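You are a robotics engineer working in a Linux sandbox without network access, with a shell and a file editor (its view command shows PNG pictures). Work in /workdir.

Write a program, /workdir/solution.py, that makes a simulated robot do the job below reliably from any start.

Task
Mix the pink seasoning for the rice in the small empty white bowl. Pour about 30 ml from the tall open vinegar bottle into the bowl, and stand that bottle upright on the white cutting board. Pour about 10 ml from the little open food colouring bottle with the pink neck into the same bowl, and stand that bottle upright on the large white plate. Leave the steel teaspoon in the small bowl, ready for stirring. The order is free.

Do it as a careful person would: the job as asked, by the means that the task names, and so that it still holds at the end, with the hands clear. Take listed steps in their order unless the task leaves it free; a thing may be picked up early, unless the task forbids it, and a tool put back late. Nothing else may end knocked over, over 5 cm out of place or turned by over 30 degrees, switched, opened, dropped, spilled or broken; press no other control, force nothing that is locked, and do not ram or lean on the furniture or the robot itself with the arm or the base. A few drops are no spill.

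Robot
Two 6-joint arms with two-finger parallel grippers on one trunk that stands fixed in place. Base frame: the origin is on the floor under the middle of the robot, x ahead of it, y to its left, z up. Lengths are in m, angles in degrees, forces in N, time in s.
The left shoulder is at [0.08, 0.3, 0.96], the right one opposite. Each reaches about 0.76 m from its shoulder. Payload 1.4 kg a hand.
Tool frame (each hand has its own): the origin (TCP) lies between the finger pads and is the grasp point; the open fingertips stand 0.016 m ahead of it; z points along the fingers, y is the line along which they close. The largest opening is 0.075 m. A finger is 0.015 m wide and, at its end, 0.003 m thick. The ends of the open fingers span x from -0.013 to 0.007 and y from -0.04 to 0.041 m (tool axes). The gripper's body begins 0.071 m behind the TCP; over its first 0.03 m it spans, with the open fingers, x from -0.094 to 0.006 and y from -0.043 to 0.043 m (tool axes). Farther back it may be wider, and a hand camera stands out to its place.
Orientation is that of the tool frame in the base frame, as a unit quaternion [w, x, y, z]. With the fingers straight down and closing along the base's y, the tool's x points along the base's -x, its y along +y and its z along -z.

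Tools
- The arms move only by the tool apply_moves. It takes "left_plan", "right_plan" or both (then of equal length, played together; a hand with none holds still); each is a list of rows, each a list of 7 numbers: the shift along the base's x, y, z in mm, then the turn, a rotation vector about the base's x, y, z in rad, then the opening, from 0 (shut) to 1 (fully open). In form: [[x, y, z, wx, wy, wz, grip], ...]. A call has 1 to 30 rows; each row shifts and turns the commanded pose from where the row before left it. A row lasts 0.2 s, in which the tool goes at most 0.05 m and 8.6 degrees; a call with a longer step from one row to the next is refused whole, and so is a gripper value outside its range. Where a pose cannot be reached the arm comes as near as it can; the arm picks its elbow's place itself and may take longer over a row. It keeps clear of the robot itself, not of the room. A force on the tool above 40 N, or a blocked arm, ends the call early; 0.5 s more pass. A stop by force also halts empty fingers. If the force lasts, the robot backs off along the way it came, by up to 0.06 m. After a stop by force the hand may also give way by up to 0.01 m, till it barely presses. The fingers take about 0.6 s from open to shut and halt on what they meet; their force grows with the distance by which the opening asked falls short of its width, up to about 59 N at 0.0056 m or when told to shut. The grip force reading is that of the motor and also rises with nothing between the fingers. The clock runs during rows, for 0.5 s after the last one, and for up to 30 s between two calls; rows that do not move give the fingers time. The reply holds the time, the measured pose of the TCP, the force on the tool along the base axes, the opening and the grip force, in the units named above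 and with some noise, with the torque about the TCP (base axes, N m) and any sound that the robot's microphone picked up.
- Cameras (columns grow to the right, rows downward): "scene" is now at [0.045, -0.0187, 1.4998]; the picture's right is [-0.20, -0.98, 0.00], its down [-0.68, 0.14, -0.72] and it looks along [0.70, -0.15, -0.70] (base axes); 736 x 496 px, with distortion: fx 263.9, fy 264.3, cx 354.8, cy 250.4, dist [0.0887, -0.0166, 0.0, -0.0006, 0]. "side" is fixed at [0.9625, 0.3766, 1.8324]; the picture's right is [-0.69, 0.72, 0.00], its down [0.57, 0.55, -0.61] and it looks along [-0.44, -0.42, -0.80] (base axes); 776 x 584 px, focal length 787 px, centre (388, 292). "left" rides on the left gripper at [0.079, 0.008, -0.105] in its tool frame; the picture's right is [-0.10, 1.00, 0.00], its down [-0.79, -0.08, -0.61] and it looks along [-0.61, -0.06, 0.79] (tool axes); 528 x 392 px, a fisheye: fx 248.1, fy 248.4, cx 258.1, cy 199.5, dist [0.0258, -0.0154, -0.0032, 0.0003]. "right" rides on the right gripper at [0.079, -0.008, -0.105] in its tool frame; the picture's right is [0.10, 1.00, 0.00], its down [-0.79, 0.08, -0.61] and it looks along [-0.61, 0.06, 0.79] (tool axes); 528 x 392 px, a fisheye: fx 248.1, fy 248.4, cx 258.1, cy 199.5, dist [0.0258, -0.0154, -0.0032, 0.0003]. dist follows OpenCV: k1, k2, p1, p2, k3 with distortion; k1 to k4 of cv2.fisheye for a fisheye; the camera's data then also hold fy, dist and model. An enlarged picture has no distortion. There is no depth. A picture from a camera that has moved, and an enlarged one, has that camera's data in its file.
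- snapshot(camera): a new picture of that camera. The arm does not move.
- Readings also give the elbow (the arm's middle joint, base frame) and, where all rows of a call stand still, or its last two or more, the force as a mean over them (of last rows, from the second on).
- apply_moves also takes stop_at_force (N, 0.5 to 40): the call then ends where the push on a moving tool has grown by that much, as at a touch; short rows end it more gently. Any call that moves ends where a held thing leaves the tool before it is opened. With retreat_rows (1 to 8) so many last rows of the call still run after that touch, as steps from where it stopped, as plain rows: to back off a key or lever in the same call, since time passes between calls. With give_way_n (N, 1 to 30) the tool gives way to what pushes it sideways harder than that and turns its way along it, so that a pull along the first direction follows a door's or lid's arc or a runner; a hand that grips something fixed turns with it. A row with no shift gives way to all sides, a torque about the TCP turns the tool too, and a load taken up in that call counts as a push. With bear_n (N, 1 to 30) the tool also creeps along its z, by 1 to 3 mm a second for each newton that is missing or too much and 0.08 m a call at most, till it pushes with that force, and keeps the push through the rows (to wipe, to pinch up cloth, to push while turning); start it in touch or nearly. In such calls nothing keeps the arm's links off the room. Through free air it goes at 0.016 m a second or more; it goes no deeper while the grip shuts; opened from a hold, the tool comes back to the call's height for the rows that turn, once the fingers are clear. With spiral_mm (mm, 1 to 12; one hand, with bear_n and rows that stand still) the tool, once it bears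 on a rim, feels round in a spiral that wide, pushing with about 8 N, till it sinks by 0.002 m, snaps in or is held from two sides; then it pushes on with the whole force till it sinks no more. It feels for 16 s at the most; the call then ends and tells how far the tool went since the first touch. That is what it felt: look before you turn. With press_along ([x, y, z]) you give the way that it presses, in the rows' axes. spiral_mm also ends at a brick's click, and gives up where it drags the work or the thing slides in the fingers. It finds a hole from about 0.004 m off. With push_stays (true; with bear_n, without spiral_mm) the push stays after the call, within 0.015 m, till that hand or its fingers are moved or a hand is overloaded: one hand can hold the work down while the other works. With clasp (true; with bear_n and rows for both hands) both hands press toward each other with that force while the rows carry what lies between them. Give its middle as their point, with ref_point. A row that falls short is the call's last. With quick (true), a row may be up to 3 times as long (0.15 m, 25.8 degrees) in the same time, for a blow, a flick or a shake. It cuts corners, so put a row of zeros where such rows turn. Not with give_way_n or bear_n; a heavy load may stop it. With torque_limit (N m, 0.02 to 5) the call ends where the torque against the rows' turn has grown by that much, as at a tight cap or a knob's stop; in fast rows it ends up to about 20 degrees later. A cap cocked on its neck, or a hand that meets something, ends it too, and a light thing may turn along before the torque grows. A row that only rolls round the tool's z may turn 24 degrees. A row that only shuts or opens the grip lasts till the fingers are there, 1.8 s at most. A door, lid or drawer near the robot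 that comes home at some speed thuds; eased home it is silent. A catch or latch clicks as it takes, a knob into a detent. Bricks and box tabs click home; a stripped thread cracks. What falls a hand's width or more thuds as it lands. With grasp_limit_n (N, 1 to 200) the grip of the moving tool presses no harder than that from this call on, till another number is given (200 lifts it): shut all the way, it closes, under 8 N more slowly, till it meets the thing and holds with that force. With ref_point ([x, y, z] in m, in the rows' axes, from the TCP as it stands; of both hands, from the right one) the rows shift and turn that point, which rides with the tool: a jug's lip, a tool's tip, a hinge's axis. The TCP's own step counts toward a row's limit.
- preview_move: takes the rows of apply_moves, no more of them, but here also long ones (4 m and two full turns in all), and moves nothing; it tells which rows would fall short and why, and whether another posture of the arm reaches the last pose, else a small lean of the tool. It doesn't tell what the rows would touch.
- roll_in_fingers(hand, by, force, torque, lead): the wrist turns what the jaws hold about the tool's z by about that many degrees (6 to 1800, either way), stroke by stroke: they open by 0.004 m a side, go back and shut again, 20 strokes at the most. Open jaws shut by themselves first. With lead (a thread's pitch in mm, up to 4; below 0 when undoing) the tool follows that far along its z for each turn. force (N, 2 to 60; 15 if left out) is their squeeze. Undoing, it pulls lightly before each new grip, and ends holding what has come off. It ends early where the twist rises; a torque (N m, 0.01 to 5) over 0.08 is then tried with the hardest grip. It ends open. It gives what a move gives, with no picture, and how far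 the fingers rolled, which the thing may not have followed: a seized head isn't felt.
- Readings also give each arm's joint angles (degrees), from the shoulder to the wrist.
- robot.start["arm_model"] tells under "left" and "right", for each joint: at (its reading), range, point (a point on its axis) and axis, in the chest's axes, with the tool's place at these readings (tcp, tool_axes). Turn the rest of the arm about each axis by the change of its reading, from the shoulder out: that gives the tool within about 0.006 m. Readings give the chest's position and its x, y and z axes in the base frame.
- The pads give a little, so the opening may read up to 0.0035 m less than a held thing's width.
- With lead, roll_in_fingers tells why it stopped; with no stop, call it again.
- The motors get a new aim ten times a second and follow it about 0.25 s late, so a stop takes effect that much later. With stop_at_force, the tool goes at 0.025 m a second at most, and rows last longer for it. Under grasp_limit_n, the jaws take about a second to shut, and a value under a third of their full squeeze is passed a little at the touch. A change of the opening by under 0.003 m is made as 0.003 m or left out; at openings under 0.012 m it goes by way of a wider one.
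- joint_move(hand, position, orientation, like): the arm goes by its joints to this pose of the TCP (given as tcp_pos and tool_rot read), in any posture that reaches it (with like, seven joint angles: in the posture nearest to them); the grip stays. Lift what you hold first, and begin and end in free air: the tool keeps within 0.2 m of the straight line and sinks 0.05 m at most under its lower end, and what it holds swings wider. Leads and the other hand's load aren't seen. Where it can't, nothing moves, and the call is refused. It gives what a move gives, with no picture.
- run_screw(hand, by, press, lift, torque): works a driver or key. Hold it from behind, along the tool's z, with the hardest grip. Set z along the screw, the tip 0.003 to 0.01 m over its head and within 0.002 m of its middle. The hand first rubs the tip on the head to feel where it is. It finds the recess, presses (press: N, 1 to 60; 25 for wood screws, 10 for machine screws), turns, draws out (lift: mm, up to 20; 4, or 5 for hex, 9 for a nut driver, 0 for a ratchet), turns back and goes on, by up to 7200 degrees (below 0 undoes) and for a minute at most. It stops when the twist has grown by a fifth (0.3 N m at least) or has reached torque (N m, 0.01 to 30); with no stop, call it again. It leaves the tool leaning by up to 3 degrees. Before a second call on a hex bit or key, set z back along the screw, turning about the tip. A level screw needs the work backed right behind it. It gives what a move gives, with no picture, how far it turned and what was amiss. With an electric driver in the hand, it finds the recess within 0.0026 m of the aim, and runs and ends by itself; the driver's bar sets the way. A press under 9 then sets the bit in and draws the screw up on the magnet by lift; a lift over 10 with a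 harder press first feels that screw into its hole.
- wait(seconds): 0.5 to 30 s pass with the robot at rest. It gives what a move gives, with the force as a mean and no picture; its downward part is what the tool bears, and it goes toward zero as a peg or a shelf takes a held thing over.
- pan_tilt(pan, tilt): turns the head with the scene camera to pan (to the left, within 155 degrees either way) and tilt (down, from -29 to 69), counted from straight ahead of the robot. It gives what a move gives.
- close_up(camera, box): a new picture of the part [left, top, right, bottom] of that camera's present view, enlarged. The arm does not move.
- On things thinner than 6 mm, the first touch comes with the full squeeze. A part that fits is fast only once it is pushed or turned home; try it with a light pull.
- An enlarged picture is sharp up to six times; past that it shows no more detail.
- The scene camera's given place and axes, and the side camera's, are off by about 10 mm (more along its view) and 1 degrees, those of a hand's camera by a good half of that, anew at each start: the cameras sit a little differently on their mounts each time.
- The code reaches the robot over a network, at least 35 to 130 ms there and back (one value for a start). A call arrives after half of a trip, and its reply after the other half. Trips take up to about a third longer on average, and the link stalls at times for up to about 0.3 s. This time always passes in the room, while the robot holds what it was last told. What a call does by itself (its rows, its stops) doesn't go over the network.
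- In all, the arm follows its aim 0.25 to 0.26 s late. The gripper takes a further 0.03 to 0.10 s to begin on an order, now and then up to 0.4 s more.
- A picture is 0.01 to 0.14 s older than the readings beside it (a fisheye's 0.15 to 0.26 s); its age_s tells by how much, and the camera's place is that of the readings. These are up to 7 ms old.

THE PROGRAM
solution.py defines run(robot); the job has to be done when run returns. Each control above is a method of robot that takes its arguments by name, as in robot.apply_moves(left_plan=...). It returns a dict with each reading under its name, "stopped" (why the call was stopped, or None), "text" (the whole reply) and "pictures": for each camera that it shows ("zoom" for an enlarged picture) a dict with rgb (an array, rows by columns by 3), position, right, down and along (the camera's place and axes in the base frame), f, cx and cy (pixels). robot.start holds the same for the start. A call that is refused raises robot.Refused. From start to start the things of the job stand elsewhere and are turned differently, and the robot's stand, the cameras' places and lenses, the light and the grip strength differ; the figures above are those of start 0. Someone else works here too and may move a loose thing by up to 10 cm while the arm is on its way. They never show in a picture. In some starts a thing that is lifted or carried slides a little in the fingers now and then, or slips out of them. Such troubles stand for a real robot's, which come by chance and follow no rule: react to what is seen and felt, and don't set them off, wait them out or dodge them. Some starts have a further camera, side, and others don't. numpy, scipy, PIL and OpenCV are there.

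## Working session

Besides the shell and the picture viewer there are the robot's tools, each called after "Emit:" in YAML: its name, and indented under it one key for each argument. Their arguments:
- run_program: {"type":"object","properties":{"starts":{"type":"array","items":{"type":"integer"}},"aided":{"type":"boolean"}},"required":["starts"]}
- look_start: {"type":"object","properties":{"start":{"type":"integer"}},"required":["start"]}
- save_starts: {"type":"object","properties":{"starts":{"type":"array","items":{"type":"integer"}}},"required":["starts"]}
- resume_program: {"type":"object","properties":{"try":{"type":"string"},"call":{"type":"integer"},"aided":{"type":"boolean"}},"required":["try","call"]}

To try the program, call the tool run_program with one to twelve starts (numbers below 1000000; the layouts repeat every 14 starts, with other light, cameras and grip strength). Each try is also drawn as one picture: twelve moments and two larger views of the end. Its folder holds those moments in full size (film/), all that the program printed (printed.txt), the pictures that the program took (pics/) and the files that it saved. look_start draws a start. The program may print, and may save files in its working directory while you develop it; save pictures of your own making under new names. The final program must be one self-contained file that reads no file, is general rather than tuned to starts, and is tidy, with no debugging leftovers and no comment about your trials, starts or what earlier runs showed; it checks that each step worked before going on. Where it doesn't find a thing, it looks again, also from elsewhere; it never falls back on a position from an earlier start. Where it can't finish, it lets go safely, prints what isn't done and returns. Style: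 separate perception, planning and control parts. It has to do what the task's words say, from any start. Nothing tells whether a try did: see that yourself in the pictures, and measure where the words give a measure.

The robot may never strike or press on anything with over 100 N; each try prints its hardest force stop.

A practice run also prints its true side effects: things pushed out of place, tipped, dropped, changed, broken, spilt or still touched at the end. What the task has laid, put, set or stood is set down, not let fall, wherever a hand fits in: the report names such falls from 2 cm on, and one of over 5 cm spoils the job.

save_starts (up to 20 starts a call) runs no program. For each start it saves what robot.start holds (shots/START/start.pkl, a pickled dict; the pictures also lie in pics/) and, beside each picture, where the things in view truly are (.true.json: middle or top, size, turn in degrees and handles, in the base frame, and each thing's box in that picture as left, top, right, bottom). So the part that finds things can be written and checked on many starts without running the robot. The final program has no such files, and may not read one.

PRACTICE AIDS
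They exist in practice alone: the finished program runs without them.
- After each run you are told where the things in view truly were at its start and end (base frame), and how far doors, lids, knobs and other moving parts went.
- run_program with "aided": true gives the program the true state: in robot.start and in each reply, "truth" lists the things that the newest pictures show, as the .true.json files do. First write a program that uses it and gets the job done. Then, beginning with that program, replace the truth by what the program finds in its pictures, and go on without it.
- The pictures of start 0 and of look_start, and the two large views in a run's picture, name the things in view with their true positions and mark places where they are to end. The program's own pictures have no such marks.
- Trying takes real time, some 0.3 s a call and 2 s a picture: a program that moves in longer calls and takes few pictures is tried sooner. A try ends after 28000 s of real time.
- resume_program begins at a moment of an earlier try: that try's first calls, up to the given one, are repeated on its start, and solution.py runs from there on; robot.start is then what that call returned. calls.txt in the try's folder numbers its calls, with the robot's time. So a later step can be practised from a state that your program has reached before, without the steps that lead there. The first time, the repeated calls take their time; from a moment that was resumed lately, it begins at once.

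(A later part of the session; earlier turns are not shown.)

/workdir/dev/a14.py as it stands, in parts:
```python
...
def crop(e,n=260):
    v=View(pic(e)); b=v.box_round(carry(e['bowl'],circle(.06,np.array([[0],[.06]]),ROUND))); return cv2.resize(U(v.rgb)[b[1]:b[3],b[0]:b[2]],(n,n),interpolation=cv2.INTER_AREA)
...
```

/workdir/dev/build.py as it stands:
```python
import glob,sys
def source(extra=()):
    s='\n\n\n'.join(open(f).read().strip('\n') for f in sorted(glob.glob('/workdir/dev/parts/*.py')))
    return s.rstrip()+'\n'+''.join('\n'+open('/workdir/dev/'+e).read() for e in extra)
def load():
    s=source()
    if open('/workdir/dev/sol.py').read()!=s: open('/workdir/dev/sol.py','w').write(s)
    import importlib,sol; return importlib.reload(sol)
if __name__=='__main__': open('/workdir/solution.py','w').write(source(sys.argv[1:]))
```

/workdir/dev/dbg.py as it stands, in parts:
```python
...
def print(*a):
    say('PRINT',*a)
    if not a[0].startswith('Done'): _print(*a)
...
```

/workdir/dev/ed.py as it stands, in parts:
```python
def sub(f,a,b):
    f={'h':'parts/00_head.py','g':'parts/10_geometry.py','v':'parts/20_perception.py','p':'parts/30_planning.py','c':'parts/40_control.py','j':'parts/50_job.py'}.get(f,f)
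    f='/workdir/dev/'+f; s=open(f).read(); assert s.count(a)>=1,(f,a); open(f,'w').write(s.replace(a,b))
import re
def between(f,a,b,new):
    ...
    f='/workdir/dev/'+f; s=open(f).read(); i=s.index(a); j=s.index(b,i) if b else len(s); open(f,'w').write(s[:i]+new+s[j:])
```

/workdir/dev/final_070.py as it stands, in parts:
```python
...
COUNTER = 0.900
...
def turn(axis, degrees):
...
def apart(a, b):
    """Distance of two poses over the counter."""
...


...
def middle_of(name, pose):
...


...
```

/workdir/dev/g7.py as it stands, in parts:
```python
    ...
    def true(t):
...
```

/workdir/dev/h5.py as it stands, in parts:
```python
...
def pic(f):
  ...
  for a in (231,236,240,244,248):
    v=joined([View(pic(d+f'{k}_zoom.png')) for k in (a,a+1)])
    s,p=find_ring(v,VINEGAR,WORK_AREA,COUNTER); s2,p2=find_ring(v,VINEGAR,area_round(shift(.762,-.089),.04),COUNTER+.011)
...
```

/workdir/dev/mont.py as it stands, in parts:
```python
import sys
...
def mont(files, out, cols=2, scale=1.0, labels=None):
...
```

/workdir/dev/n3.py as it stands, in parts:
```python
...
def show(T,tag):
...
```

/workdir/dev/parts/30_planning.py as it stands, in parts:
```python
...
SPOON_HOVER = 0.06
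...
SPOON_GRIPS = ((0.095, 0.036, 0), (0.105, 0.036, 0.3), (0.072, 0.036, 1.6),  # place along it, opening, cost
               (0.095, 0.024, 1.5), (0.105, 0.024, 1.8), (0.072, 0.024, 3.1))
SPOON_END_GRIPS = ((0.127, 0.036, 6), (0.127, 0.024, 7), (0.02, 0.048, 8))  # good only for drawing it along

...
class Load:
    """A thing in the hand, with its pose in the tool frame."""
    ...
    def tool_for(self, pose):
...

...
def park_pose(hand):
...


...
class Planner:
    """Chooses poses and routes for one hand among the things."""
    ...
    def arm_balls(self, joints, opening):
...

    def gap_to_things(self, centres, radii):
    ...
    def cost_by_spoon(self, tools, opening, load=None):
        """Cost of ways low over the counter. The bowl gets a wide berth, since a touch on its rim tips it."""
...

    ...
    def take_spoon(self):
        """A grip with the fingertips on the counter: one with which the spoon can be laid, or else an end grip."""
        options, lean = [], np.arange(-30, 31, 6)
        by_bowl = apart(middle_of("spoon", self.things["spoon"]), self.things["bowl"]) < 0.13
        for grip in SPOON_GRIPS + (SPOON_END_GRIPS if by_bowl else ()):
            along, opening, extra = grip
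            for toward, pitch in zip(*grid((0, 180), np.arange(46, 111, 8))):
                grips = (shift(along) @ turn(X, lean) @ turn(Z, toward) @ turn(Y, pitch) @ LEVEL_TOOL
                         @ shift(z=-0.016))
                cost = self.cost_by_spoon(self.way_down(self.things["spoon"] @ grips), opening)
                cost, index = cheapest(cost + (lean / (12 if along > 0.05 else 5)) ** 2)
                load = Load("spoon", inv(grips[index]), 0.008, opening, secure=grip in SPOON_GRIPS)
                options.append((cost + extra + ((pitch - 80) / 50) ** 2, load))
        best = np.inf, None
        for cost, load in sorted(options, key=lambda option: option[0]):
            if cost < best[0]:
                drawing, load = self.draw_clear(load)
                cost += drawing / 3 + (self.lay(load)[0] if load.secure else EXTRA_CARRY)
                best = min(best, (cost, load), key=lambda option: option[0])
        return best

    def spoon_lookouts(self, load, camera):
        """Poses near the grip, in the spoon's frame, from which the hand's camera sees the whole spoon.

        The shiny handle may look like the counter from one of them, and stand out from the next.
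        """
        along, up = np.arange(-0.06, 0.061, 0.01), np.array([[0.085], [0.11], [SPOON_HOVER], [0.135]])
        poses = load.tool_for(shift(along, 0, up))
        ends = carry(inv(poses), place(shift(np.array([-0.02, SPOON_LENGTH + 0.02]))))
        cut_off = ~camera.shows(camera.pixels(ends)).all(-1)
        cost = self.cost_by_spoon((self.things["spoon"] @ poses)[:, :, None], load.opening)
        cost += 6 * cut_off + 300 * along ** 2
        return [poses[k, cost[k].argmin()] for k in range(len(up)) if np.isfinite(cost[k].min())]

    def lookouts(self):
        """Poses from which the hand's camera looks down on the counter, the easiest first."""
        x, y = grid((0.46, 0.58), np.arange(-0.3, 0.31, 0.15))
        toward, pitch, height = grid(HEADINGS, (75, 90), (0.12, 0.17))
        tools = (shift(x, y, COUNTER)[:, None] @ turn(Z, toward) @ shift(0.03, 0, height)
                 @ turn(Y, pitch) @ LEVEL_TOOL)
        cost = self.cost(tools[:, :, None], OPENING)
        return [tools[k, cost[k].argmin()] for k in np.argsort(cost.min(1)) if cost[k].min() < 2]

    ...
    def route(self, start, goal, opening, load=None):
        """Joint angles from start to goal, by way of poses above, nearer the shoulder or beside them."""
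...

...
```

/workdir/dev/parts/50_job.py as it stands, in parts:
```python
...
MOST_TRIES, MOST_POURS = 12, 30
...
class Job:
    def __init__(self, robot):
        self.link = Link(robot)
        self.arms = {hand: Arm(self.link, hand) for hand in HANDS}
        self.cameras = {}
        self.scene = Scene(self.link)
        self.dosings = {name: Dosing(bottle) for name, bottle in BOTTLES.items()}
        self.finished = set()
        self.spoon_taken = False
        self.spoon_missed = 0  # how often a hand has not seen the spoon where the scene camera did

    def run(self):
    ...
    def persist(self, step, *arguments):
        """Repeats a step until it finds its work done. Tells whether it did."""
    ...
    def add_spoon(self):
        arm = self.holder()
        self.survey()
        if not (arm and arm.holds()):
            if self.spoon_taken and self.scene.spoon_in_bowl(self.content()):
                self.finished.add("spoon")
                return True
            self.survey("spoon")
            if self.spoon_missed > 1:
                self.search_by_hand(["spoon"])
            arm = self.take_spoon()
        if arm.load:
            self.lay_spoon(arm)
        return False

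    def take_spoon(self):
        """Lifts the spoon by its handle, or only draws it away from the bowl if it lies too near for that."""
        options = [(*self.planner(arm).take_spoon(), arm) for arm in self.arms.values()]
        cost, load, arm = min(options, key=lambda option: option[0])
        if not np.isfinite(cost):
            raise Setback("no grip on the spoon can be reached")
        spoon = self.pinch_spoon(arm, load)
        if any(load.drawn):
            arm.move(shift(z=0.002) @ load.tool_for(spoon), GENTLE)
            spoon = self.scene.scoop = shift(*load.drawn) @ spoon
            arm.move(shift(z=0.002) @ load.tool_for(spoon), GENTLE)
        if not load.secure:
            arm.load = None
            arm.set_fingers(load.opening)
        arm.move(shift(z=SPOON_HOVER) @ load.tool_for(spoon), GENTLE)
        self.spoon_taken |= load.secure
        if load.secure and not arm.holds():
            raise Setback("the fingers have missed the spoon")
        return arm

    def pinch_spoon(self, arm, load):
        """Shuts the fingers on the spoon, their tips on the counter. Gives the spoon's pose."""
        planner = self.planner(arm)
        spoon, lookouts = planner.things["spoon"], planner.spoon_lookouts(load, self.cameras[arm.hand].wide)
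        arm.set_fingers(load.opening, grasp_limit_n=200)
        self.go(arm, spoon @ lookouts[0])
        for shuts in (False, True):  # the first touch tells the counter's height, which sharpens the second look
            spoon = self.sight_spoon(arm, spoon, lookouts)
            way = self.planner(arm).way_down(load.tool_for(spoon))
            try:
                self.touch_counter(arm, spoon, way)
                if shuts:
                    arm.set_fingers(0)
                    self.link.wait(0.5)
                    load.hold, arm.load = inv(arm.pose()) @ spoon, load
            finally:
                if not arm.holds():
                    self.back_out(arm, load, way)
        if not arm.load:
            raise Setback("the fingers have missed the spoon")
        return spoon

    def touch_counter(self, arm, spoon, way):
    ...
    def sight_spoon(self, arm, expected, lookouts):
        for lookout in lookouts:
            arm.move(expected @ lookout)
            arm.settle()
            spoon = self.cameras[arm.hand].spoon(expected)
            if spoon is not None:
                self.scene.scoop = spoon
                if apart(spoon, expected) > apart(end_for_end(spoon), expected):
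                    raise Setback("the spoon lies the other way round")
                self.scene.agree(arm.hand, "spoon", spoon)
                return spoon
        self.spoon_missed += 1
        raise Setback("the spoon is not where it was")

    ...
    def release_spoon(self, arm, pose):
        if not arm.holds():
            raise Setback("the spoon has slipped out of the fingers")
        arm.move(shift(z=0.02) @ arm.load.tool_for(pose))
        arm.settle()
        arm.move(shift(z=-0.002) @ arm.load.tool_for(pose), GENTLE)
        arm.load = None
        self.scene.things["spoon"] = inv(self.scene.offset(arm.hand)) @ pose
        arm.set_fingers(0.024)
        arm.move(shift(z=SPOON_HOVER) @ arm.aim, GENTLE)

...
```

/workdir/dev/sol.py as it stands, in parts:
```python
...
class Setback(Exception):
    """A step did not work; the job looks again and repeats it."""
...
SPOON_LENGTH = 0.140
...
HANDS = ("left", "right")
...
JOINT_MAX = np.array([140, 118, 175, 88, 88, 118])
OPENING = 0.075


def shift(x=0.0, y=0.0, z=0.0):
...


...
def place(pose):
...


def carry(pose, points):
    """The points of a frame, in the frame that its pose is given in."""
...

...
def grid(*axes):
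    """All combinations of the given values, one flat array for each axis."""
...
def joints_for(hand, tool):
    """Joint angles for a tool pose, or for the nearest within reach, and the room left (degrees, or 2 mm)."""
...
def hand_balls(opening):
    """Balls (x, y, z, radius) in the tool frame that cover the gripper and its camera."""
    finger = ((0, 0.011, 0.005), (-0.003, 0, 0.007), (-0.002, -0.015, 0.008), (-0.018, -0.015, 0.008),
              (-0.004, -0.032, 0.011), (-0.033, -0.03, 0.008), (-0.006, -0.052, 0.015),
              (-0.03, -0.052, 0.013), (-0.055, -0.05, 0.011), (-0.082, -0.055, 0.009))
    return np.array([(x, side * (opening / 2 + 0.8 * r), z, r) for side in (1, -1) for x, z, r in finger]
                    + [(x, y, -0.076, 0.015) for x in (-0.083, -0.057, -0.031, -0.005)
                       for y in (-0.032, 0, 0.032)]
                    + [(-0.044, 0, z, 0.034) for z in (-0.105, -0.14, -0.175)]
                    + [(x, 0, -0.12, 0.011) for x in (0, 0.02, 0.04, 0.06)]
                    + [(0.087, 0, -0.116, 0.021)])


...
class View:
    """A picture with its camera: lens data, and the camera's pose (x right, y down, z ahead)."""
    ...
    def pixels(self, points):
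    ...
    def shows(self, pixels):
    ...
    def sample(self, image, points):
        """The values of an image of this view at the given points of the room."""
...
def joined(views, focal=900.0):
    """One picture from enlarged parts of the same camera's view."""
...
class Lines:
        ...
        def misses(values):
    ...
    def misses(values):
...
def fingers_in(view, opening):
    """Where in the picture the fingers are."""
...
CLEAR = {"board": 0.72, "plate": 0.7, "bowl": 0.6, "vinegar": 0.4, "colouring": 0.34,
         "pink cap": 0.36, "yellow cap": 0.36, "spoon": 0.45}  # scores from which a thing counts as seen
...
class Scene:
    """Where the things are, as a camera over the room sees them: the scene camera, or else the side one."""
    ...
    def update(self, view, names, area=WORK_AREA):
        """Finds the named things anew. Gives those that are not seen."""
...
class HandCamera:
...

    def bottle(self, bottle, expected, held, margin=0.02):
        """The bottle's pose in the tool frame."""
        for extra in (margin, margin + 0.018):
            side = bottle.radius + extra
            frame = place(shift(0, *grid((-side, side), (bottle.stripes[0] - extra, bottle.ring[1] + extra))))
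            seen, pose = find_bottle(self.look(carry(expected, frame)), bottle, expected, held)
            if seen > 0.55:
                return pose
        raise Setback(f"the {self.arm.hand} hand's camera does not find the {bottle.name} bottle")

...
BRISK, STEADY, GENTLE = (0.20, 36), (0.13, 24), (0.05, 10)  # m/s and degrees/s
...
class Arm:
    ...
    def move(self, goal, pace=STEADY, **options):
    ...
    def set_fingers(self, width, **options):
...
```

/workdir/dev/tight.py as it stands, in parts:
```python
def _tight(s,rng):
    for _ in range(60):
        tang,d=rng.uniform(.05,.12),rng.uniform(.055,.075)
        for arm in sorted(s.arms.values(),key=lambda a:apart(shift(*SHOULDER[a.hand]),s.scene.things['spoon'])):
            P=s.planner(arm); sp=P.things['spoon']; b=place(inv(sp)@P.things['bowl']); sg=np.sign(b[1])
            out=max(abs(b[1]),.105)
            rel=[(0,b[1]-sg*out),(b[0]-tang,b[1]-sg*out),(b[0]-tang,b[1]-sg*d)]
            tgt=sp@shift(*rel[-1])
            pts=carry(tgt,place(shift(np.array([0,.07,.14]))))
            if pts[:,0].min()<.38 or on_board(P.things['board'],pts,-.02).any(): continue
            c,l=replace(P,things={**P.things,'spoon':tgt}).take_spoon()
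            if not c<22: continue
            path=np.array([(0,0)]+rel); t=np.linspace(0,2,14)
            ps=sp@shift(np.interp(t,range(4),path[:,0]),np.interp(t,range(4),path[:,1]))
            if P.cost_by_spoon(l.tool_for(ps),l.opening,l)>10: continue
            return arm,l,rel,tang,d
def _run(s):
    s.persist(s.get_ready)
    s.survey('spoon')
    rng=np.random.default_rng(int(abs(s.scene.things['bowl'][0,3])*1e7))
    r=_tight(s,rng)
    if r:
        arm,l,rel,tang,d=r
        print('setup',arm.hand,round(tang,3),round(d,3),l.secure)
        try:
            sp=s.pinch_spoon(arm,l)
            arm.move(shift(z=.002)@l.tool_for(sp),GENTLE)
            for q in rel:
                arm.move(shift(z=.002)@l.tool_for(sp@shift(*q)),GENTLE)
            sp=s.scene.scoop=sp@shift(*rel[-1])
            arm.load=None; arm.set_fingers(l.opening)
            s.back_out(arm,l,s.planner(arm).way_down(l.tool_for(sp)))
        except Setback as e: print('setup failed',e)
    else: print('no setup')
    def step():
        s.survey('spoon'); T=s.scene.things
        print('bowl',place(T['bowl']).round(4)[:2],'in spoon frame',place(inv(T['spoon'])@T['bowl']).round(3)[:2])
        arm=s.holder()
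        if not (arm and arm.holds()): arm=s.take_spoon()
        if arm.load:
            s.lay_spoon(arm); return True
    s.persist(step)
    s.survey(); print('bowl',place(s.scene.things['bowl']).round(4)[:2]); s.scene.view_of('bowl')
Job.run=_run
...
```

View /workdir/runs/071_start101/film.png

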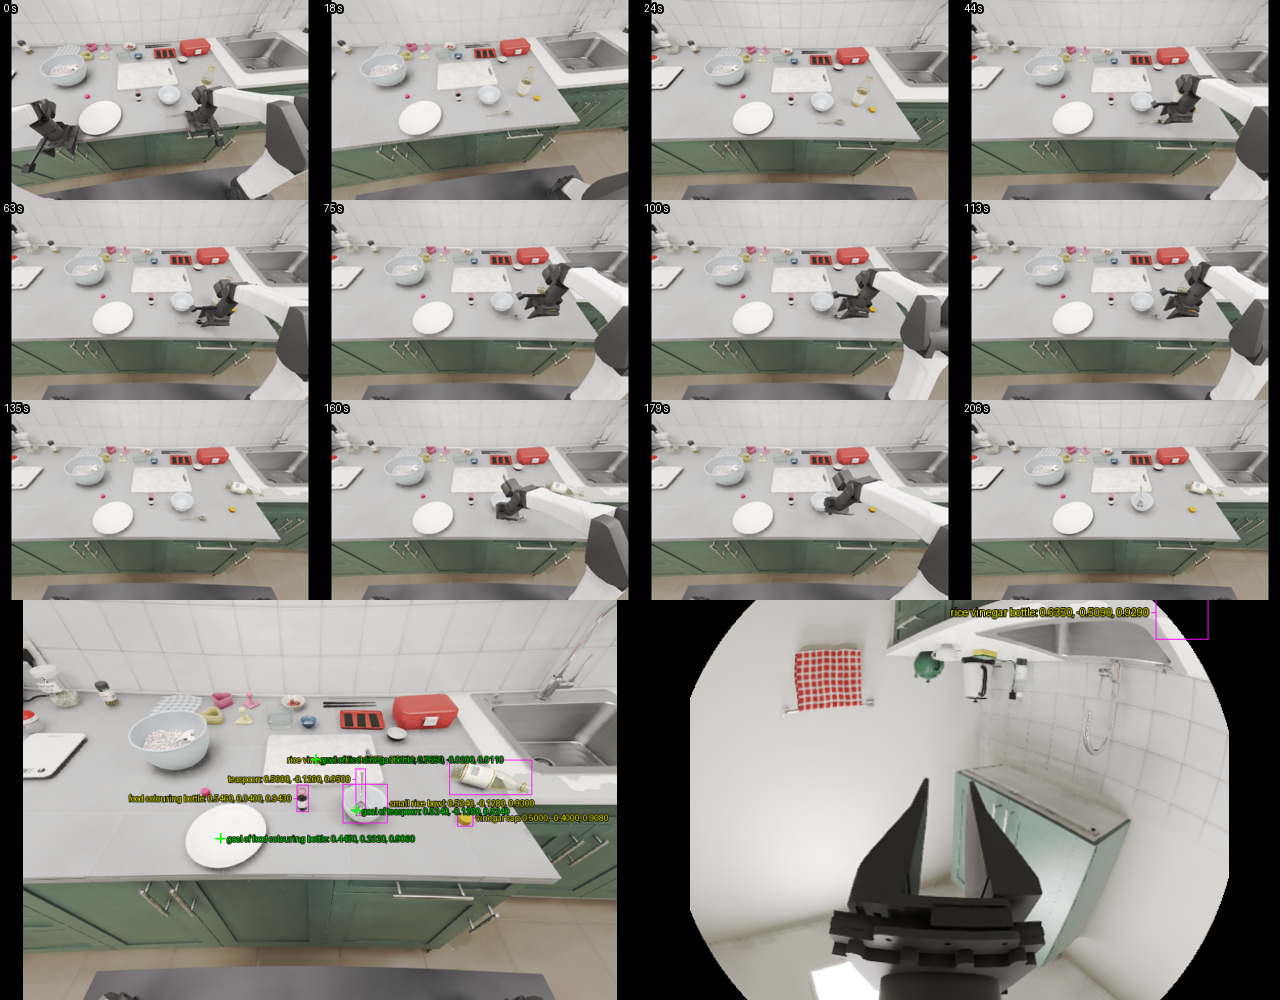

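```bash
cd /workdir/dev; python3 - <<'E'
from mont import mont
fs=[(101,'075_zoom'),(101,'087_right'),(101,'096_zoom'),(101,'101_right'),(102,'052_zoom'),(102,'057_right'),(103,'075_zoom'),(103,'082_zoom'),(103,'096_zoom'),(103,'101_right'),(103,'114_zoom'),(104,'118_zoom'),(104,'124_right'),(104,'131_zoom'),(104,'133_zoom'),(104,'136_zoom')]
mont([f'../runs/071_start{s}/pics/{f}.png' for s,f in fs],'../view/a.png',4,.6,[f'{s} {f}' for s,f in fs])
E
```

```text
(no output)
```

View /workdir/view/a.png

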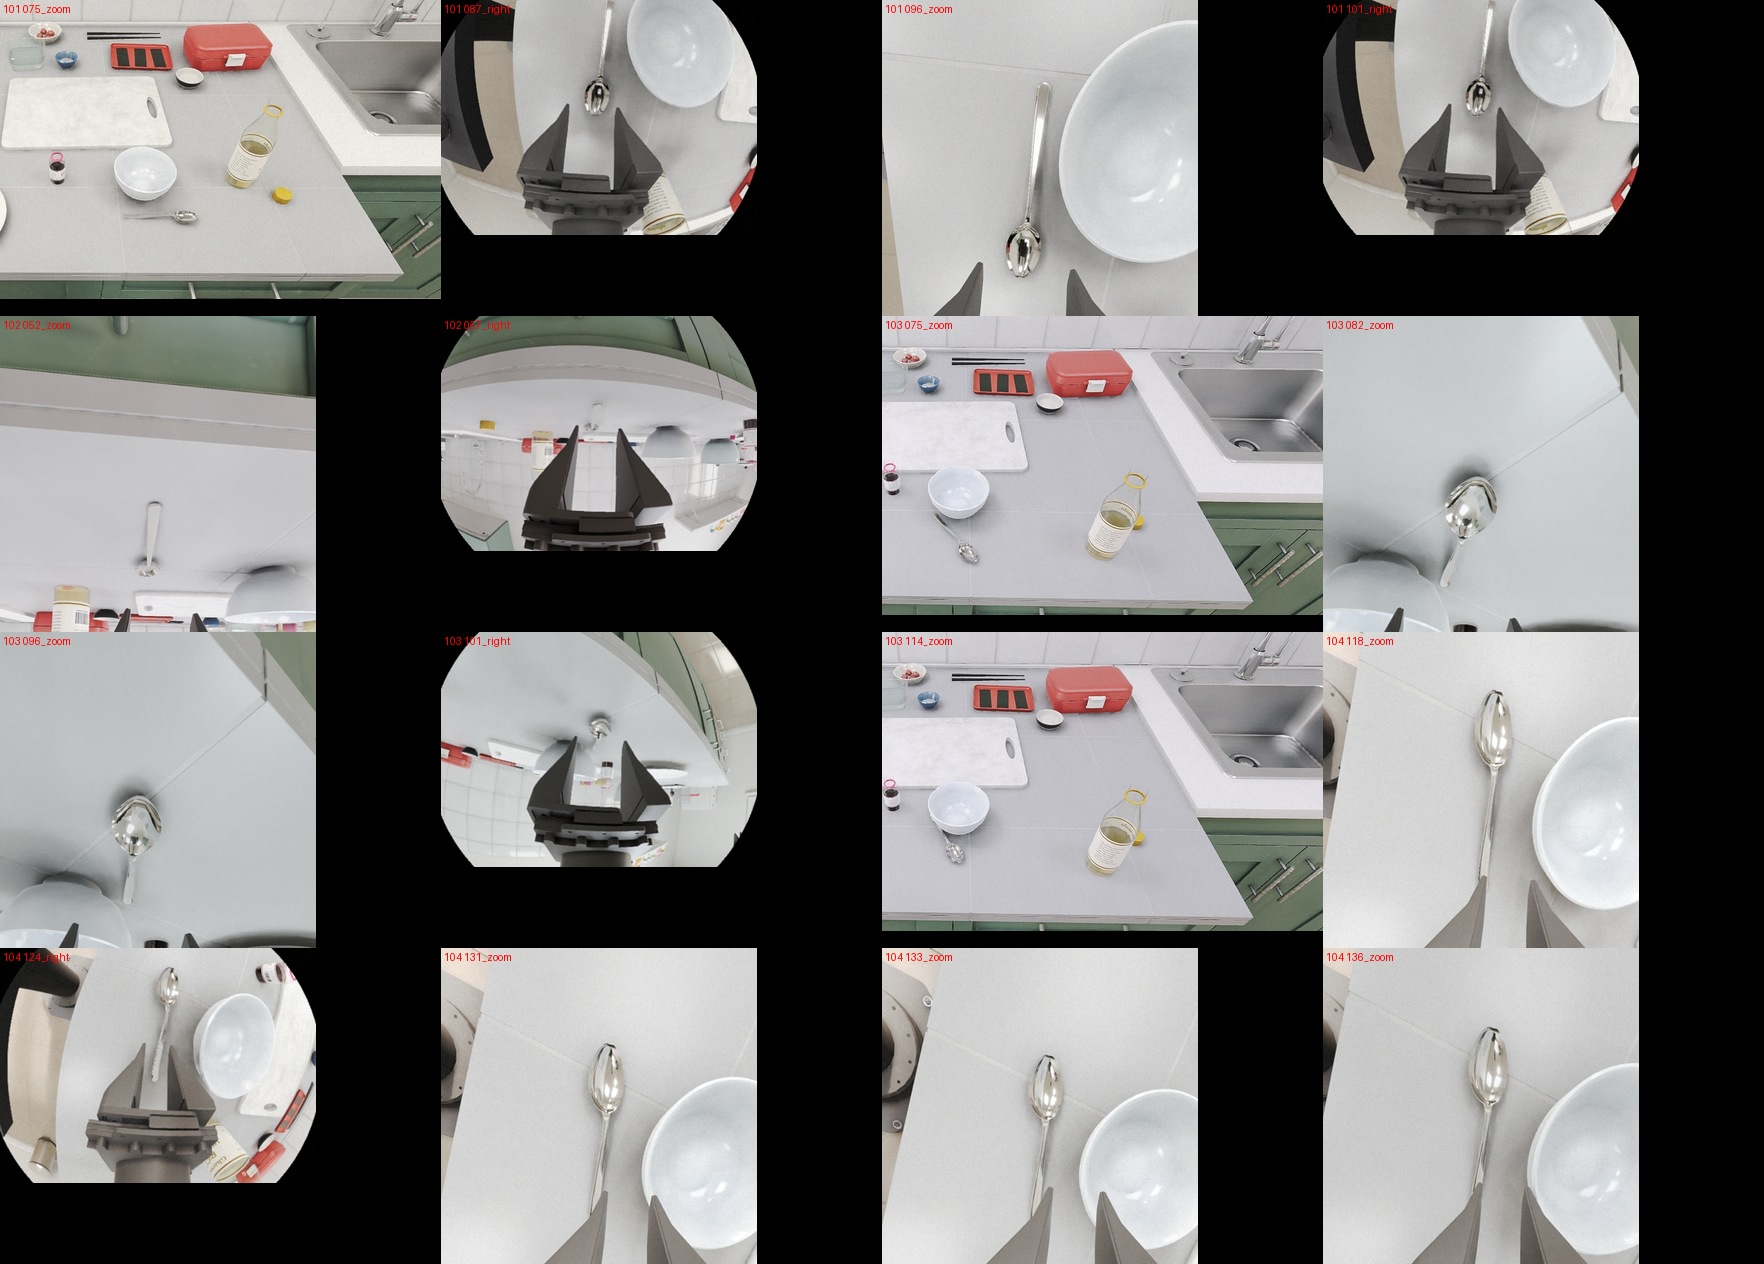

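```bash
cd /workdir/dev; cat > n4.py <<'E'
from n3 import *
from h5 import pic
d='../runs/071_start101/pics/'
v=joined([View(pic(d+f'{k}_zoom.png')) for k in (74,75)] if 0 else [View(pic(d+f'0{k}_zoom.png')) for k in (74,75)])
class L: readings={'pictures':{}}
s=Scene(L()); print(s.update(v,list(CLEAR)))
for n,p in s.things.items(): print(n,place(p).round(3))
T=s.things
P=Planner('right',lambda p:p,T,place(v.pose)); c,l=P.take_spoon(); print(c,l.drawn)
V=replace(P,things={'vinegar':T['vinegar']})
def gap(j): 
    ce,r=V.arm_balls(j,l.opening); 
    g=np.array([V.gap_to_things(ce[...,[k],:],r[[k]]) for k in range(len(r))]); return (g.min(0)*1000).round(),g.argmin(0)
t=l.tool_for(np.array([T['spoon'],shift(*l.drawn)@T['spoon'],shift(*l.drawn,.06)@T['spoon']]))
j=joints_for('right',t)[0]; print(j.round(),gap(j))
co=P.route(t[-1],park_pose('right'),l.opening); print(co.round())
js=np.stack([np.interp(np.linspace(0,1,30),np.linspace(0,1,4),c) for c in co.T],-1); print(gap(js))
E
python3 n4.py; sed -n 88,102p ../runs/071_start101/calls.txt
```

```text
[]
board [ 0.779 -0.041  0.9  ]
plate [0.456 0.215 0.9  ]
bowl [ 0.534 -0.148  0.9  ]
vinegar [ 0.556 -0.353  0.9  ]
colouring [0.558 0.021 0.9  ]
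pink cap [0.605 0.309 0.9  ]
yellow cap [ 0.507 -0.419  0.9  ]
spoon [ 0.456 -0.236  0.9  ]
13.532882368473565 (np.float64(-0.035355339059327376), np.float64(-0.03535533905932738))
[[  0.  24.  94.  56.  12.  90.]
 [ -5.  17. 103.  55.  13.  85.]
 [ -5.  15.  92.  68.  13.  85.]] (array([25., 39., 50.]), array([5, 5, 5]))
[[ -5.  15.  92.  68.  13.  85.]
 [ -5.  15.  92.  68.  13.  85.]
 [-60. -24. 111.  15.  -0.   0.]
 [-60. -24. 111.  15.  -0.   0.]]
(array([ 50.,  50.,  50.,  50.,  50.,  50.,  50.,  50.,  50.,  50.,  56.,
        66.,  62.,  76., 110., 155., 204., 250., 293., 337., 352., 352.,
       352., 352., 352., 352., 352., 352., 352., 352.]), array([ 5,  5,  5,  5,  5,  5,  5,  5,  5,  5,  5, 11,  8,  8,  8,  8,  9,
       14, 14, 14, 14, 14, 14, 14, 14, 14, 14, 14, 14, 14]))
88 120.2 s apply_moves
89 121.4 s apply_moves
90 122.4 s wait
91 123.8 s apply_moves
92 126.1 s apply_moves
93 127.3 s apply_moves
94 129.7 s apply_moves
95 134.5 s apply_moves
96 134.6 s close_up
97 134.7 s close_up
98 144.2 s apply_moves
99 150.2 s apply_moves
100 151.1 s apply_moves
101 152.1 s apply_moves
102 152.1 s close_up
```

```bash
cd /workdir/dev; python3 - <<'E'
from mont import mont
from PIL import Image
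import numpy as np
d='../runs/071_start101/film/'
import glob
fs=sorted(glob.glob(d+'*'))[5:9]
ims=[np.array(Image.open(f).convert('RGB').crop((330,120,640,360)).resize((775,600),Image.LANCZOS)) for f in fs]
mont(ims,'../view/a.png',2,1,fs)
E
```

```text
(no output)
```

View /workdir/view/a.png

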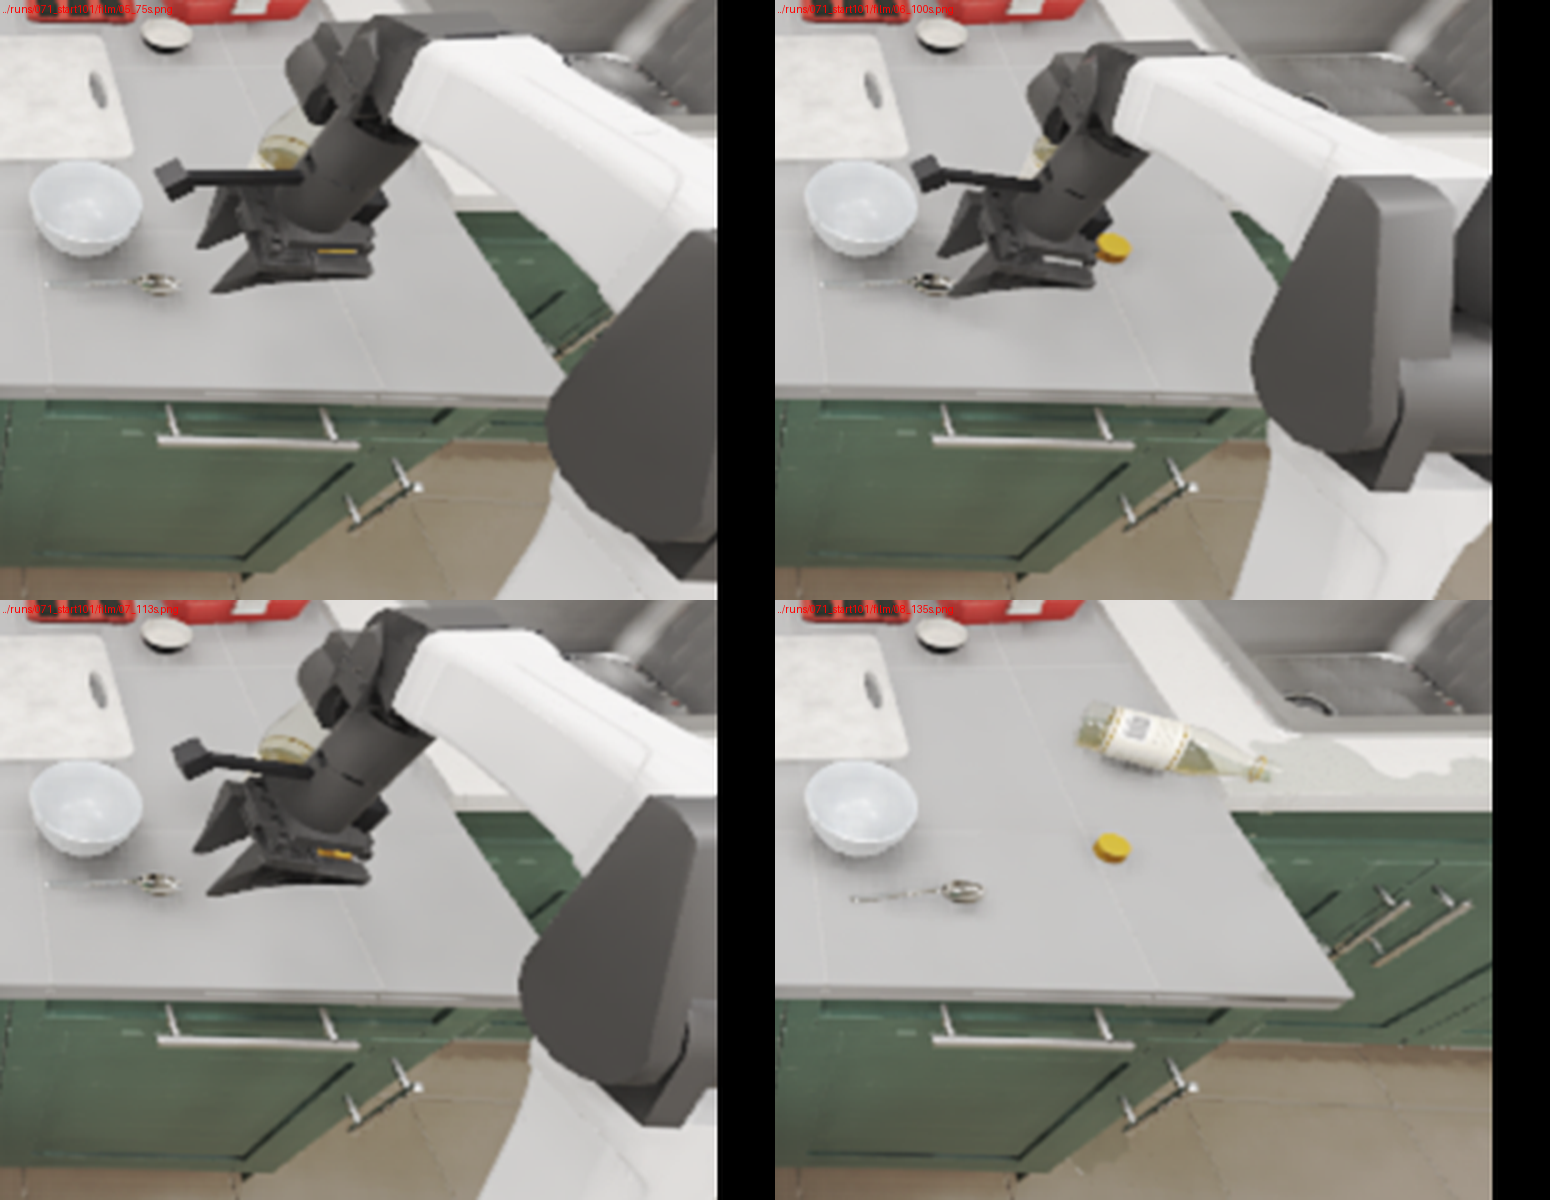

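```bash
cd /workdir/dev; python3 - <<'E'
from ed import *
sub('p','((0.127, 0.036, 6), (0.127, 0.024, 7), (0.02, 0.048, 8))','((0.122, 0.036, 5), (0.122, 0.024, 6), (0.029, 0.048, 6))')
sub('p','''                load = Load("spoon", inv(grips[index]), 0.008, opening, secure=grip in SPOON_GRIPS)
                options.append((cost + extra + ((pitch - 80) / 50) ** 2, load))
''','''                load = Load("spoon", inv(grips[index]), 0.008, opening, secure=grip in SPOON_GRIPS)
                if not load.secure:  # an end is found well only by a camera that looks down on the spoon
                    cost += ((place(grips[index] @ shift(*HAND_CAMERA))[0] - SPOON_LENGTH / 2) / 0.09) ** 2
                options.append((cost + extra + ((pitch - 80) / 50) ** 2, load))
''')
sub('g','''OPENING = 0.075
''','''OPENING = 0.075
HAND_CAMERA = (0.087, 0, -0.116)
''')
sub('g','[(0.087, 0, -0.116, 0.021)]','[(*HAND_CAMERA, 0.021)]')
between('p','    def spoon_lookouts','    def lookouts','''    def spoon_lookouts(self, load, sees):
        """Poses near the grip, in the spoon's frame, from which the hand's camera sees the whole spoon.

        The shiny handle may look like the counter from one of them, and stand out from the next.
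        """
        along, up = np.arange(-0.08, 0.081, 0.01), np.array([[0.085], [0.11], [SPOON_HOVER], [0.135]])
        poses = load.tool_for(shift(along, 0, up))
        spoon = place(shift(*grid(np.linspace(-0.02, SPOON_LENGTH + 0.02, 6), (-0.006, 0.006))))
        cost = self.cost_by_spoon((self.things["spoon"] @ poses)[:, :, None], load.opening)
        cost += 30 * (~sees(carry(inv(poses), spoon), load.opening)).mean(-1) + 300 * along ** 2
        return [poses[k, cost[k].argmin()] for k in range(len(up)) if cost[k].min() < cost.min() + 6]

''')
sub('v','''    def bottle(self, bottle, expected, held, margin=0.02):''','''    def sees(self, points, opening):
        """Which of these points of the tool frame are in the picture, and not behind the fingers."""
        hidden = self.wide.sample(fingers_in(self.wide, opening), points)
        return self.wide.shows(self.wide.pixels(points)) & (hidden == 0)

    def bottle(self, bottle, expected, held, margin=0.02):''')
sub('j','planner.spoon_lookouts(load, self.cameras[arm.hand].wide)','planner.spoon_lookouts(load, self.cameras[arm.hand].sees)')
sub('j','''        self.spoon_missed = 0  # how often a hand has not seen the spoon where the scene camera did
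''','''        self.misses = dict.fromkeys(HANDS, 0)  # how often each hand has not seen the spoon, or not caught it
''')
sub('j','if self.spoon_missed > 1:','if sum(self.misses.values()) > 1:')
sub('j','''        self.spoon_missed += 1
''','''        self.misses[arm.hand] += 1
''')
sub('j','''        cost, load, arm = min(options, key=lambda option: option[0])
        if not np.isfinite(cost):
            raise Setback("no grip on the spoon''','''        cost, load, arm = min(options, key=lambda option: option[0] + 2 * self.misses[option[2].hand])
        if not np.isfinite(cost):
            raise Setback("no grip on the spoon''')
sub('j','''        if any(load.drawn):
            arm.move(shift(z=0.002) @ load.tool_for(spoon), GENTLE)
            spoon = self.scene.scoop = shift(*load.drawn) @ spoon
            arm.move(shift(z=0.002) @ load.tool_for(spoon), GENTLE)
        if not load.secure:
            arm.load = None
            arm.set_fingers(load.opening)
        arm.move(shift(z=SPOON_HOVER) @ load.tool_for(spoon), GENTLE)
        self.spoon_taken |= load.secure
''','''        self.spoon_taken |= load.secure
        try:
            if any(load.drawn):
                arm.move(shift(z=0.002) @ load.tool_for(spoon), GENTLE)
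                spoon = self.scene.scoop = shift(*load.drawn) @ spoon
                arm.move(shift(z=0.002) @ load.tool_for(spoon), GENTLE)
        finally:
            if not load.secure:
                arm.load = None
                arm.set_fingers(load.opening)
            arm.move(shift(z=SPOON_HOVER) @ load.tool_for(spoon), GENTLE)
''')
sub('j','''        if not arm.load:
            raise Setback("the fingers have missed the spoon")
        return spoon''','''        if not arm.load:
            self.misses[arm.hand] += 1
            raise Setback("the fingers have missed the spoon")
        return spoon''')
sub('j','''            raise Setback("the fingers have missed the spoon")
        return arm''','''            raise Setback("the spoon has slipped out of the fingers")
        return arm''')
E
grep -n "self.misses\|def misses" parts/*.py
python3 - <<'E'
import re
s=open('/workdir/dev/tight.py').read()
s=s.replace("    s.persist(step)\n","    global MOST_TRIES; MOST_TRIES=4\n    s.persist(step)\n").replace("if not c<22: continue","if not c<20: continue")
s=s.replace("        except Setback as e: print('setup failed',e)","        except Setback as e:\n            print('setup failed',e); arm.load=None; arm.set_fingers(l.opening); arm.move(shift(z=.06)@arm.aim)")
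open('/workdir/dev/tight.py','w').write(s)
E
python3 n3.py
cat > n5.py <<'E'
from n3 import *
import pickle
for st in range(14):
    try: d=pickle.load(open(f'/workdir/shots/{st}/start.pkl','rb'))
    except Exception as e: print(st,e); continue
    tr=json.load(open(glob.glob(f'/workdir/shots/{st}/**/*side*.true.json',recursive=True)[0]))
    print(str(tr)[:600]); break
E
python3 n5.py
```

```text
parts/20_perception.py:197:        def misses(values):
parts/20_perception.py:397:    def misses(values):
parts/20_perception.py:433:    def misses(values):
parts/50_job.py:18:        self.misses = dict.fromkeys(HANDS, 0)  # how often each hand has not seen the spoon, or not caught it
parts/50_job.py:337:            if sum(self.misses.values()) > 1:
parts/50_job.py:347:        cost, load, arm = min(options, key=lambda option: option[0] + 2 * self.misses[option[2].hand])
parts/50_job.py:385:            self.misses[arm.hand] += 1
parts/50_job.py:425:        self.misses[arm.hand] += 1
344 left c=10.5 along=0.105 op=0.024 camx=-0.9 zx=-0.34 lean=-12 sec=True drawn=[-0.013  0.048] gap=13 t=0.3
0.05 0.03 right c=5.1 along=0.105 op=0.036 camx=0.7 zx=-0.69 lean=6 sec=True drawn=[ 0.   -0.05] gap=20 t=0.2
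0.05 0.06 left c=16.7 along=0.122 op=0.024 camx=-1.0 zx=-0.21 lean=-24 sec=False drawn=[-0.021  0.077] gap=14 t=0.3
0.05 0.08 None
0.05 0.1 left c=20.4 along=0.029 op=0.048 camx=-0.7 zx=0.69 lean=-0 sec=False drawn=[-0.043 -0.025] gap=13 t=0.2
0.05 0.13 right c=13.7 along=0.029 op=0.048 camx=-0.8 zx=0.59 lean=-0 sec=False drawn=[0.   0.08] gap=34 t=0.2
0.06 0.03 right c=4.4 along=0.105 op=0.036 camx=0.7 zx=-0.69 lean=6 sec=True drawn=[ 0.   -0.05] gap=24 t=0.3
0.06 0.06 left c=18.6 along=0.122 op=0.024 camx=0.7 zx=-0.69 lean=-6 sec=False drawn=[0.   0.05] gap=15 t=0.2
0.06 0.08 right c=24.4 along=0.122 op=0.024 camx=-1.0 zx=-0.21 lean=-24 sec=False drawn=[-0.035 -0.035] gap=6 t=0.3
0.06 0.1 right c=55.2 along=0.029 op=0.048 camx=0.9 zx=-0.34 lean=30 sec=False drawn=[-0.021 -0.077] gap=8 t=0.2
0.06 0.13 right c=14.3 along=0.029 op=0.048 camx=-0.9 zx=0.47 lean=-0 sec=False drawn=[ 0.   -0.08] gap=26 t=0.3
0.07 0.03 right c=3.9 along=0.105 op=0.036 camx=-1.0 zx=-0.21 lean=-0 sec=True drawn=[-0.025 -0.043] gap=27 t=0.5
0.07 0.06 left c=22.2 along=0.122 op=0.024 camx=0.7 zx=-0.69 lean=12 sec=False drawn=[0.   0.08] gap=13 t=0.1
0.07 0.08 right c=23.9 along=0.122 op=0.024 camx=-0.9 zx=0.34 lean=30 sec=False drawn=[-0.021 -0.077] gap=9 t=0.2
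0.07 0.1 right c=15.8 along=0.029 op=0.048 camx=-0.7 zx=0.69 lean=-0 sec=False drawn=[ 0.   -0.08] gap=20 t=0.2
0.07 0.13 right c=11.1 along=0.029 op=0.048 camx=1.0 zx=0.21 lean=6 sec=False drawn=[-0.025 -0.043] gap=45 t=0.6
0.08 0.03 right c=9.5 along=0.105 op=0.036 camx=-0.9 zx=0.47 lean=24 sec=True drawn=[ 0.    -0.025] gap=18 t=0.4
0.08 0.06 left c=7.6 along=0.105 op=0.024 camx=0.7 zx=-0.69 lean=-12 sec=True drawn=[-0.012  0.022] gap=19 t=0.3
0.08 0.08 left c=11.1 along=0.105 op=0.024 camx=-0.9 zx=-0.34 lean=18 sec=True drawn=[-0.006  0.024] gap=12 t=0.4
0.08 0.1 left c=15.6 along=0.029 op=0.048 camx=-0.7 zx=0.69 lean=-0 sec=False drawn=[-0.013  0.048] gap=24 t=0.7
0.08 0.13 left c=11.3 along=0.072 op=0.024 camx=-0.9 zx=0.34 lean=-12 sec=True drawn=[-0.025  0.043] gap=16 t=0.6
{'time_s': 0.0, 'things': [{'name': 'rice vinegar bottle', 'centre': [0.629, -0.229, 0.999], 'size': [0.058, 0.058, 0.198], 'yaw': -92.0, 'tilt': 0, 'foot_top_z': [0.9, 1.098], 'box': [223, 220, 277, 334]}, {'name': 'small rice bowl', 'centre': [0.502, -0.042, 0.93], 'size': [0.118, 0.115, 0.061], 'yaw': 126.0, 'tilt': 0, 'foot_top_z': [0.9, 0.961], 'box': [369, 282, 455, 360]}, {'name': 'board', 'top': [0.815, -0.02, 0.911], 'size': [0.35, 0.234], 'yaw': -88.0}, {'name': 'food colouring bottle', 'centre': [0.62, -0.039, 0.943], 'size': [0.032, 0.032, 0.086], 'yaw': -17.0, 'tilt': 0, 'foot_top
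```

```bash
cd /workdir/dev; sed -i 's/self\.misses/self.spoon_misses/g' parts/50_job.py; python3 - <<'E'
from ed import *
sub('j',"dict.fromkeys(HANDS, 0)  # how often each hand has not seen the spoon, or not caught it","dict.fromkeys(HANDS, 0)  # how often each hand has failed to see or catch the spoon")
E
cat > n5.py <<'E'
from n3 import *
import final_070 as O
for st in range(14):
    tr=json.load(open(glob.glob(f'/workdir/shots/{st}/**/*side*.true.json',recursive=True)[0]))['things']
    g={}
    for t in tr: g.setdefault(t['name'],t)
    if 'teaspoon' not in g: print(st,'none'); continue
    def P_(n,k='centre',z=COUNTER): t=g[n]; c=t.get(k) or t['top']; return shift(c[0],c[1],z)
    T={'bowl':P_('small rice bowl'),'board':P_('board')@turn(Z,2),'plate':P_('serving plate')}
    T['spoon']=P_('teaspoon')@turn(Z,g['teaspoon']['yaw']+180)@shift(-.07)
    T['vinegar']=T['board']@shift(-.06,0,.011); T['colouring']=T['plate']
    show(T,f'{st} new d={apart(middle_of("spoon",T["spoon"]),T["bowl"]):.3f}')
    o=[]
    for hand in HANDS:
        c,l=O.Planner(hand,lambda p:p,T,None).take_spoon()
        if l: gg=inv(l.hold); o.append((c,f'{hand} c={c:.1f} along={(gg@shift(z=.016))[0,3]:.3f} op={l.opening} camx={gg[0,0]:.1f} zx={gg[0,2]:.2f} lean={np.degrees(np.arcsin(gg[2,1])):.0f}'))
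    print(f'{st} old        ',min(o)[1])
E
python3 n5.py; python3 build.py tight.py
```

```text
0 new d=0.179 right c=1.5 along=0.095 op=0.036 camx=-0.9 zx=0.34 lean=-0 sec=True drawn=[-0. -0.] gap=62 t=0.3
0 old         right c=1.4 along=0.095 op=0.036 camx=-0.9 zx=0.34 lean=-0
1 new d=0.223 right c=1.7 along=0.095 op=0.036 camx=-1.0 zx=0.07 lean=6 sec=True drawn=[-0. -0.] gap=134 t=0.8
1 old         right c=1.5 along=0.095 op=0.036 camx=-1.0 zx=0.07 lean=6
2 new d=0.174 left c=2.7 along=0.105 op=0.036 camx=0.9 zx=-0.47 lean=-0 sec=True drawn=[-0. -0.] gap=92 t=0.5
2 old         right c=2.5 along=0.095 op=0.036 camx=-0.9 zx=0.34 lean=-6
3 new d=0.112 right c=4.4 along=0.095 op=0.036 camx=-0.9 zx=0.34 lean=-12 sec=True drawn=[ 0.    -0.025] gap=21 t=1.5
3 old         right c=2.9 along=0.095 op=0.036 camx=-1.0 zx=0.21 lean=-6
4 new d=0.172 right c=2.8 along=0.105 op=0.036 camx=0.9 zx=-0.47 lean=-0 sec=True drawn=[-0. -0.] gap=87 t=0.4
4 old         right c=2.8 along=0.105 op=0.036 camx=0.9 zx=-0.47 lean=-0
5 new d=0.162 right c=1.9 along=0.095 op=0.036 camx=-0.9 zx=0.34 lean=-0 sec=True drawn=[-0. -0.] gap=32 t=0.5
5 old         right c=1.6 along=0.095 op=0.036 camx=-0.9 zx=0.34 lean=-0
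6 new d=0.193 left c=1.7 along=0.095 op=0.036 camx=-0.9 zx=0.34 lean=-0 sec=True drawn=[-0. -0.] gap=60 t=0.4
6 old         left c=1.5 along=0.095 op=0.036 camx=-0.9 zx=0.34 lean=-0
7 new d=0.183 right c=1.9 along=0.095 op=0.036 camx=-0.9 zx=0.34 lean=-6 sec=True drawn=[-0. -0.] gap=91 t=0.4
7 old         right c=1.7 along=0.095 op=0.036 camx=-0.9 zx=0.34 lean=-0
8 new d=0.114 right c=3.3 along=0.105 op=0.036 camx=-1.0 zx=0.21 lean=-12 sec=True drawn=[-0. -0.] gap=29 t=0.6
8 old         right c=2.6 along=0.095 op=0.036 camx=-1.0 zx=0.21 lean=-6
9 new d=0.192 right c=2.9 along=0.105 op=0.036 camx=0.9 zx=-0.47 lean=-0 sec=True drawn=[-0. -0.] gap=117 t=0.6
9 old         right c=2.9 along=0.105 op=0.036 camx=0.9 zx=-0.47 lean=-0
10 new d=0.169 right c=2.8 along=0.095 op=0.036 camx=-1.0 zx=-0.07 lean=6 sec=True drawn=[-0. -0.] gap=53 t=0.8
10 old         right c=2.4 along=0.095 op=0.036 camx=-1.0 zx=-0.07 lean=6
11 new d=0.139 left c=2.0 along=0.095 op=0.036 camx=-0.9 zx=0.34 lean=6 sec=True drawn=[-0. -0.] gap=40 t=0.5
11 old         left c=1.7 along=0.095 op=0.036 camx=-0.9 zx=0.34 lean=-0
12 new d=0.204 right c=3.3 along=0.095 op=0.036 camx=-1.0 zx=-0.07 lean=-0 sec=True drawn=[-0. -0.] gap=122 t=0.9
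12 old         right c=2.6 along=0.095 op=0.036 camx=-1.0 zx=0.07 lean=-0
13 new d=0.135 right c=2.4 along=0.105 op=0.036 camx=0.9 zx=-0.34 lean=-6 sec=True drawn=[-0. -0.] gap=47 t=0.7
13 old         right c=2.3 along=0.105 op=0.036 camx=0.9 zx=-0.47 lean=-0
```

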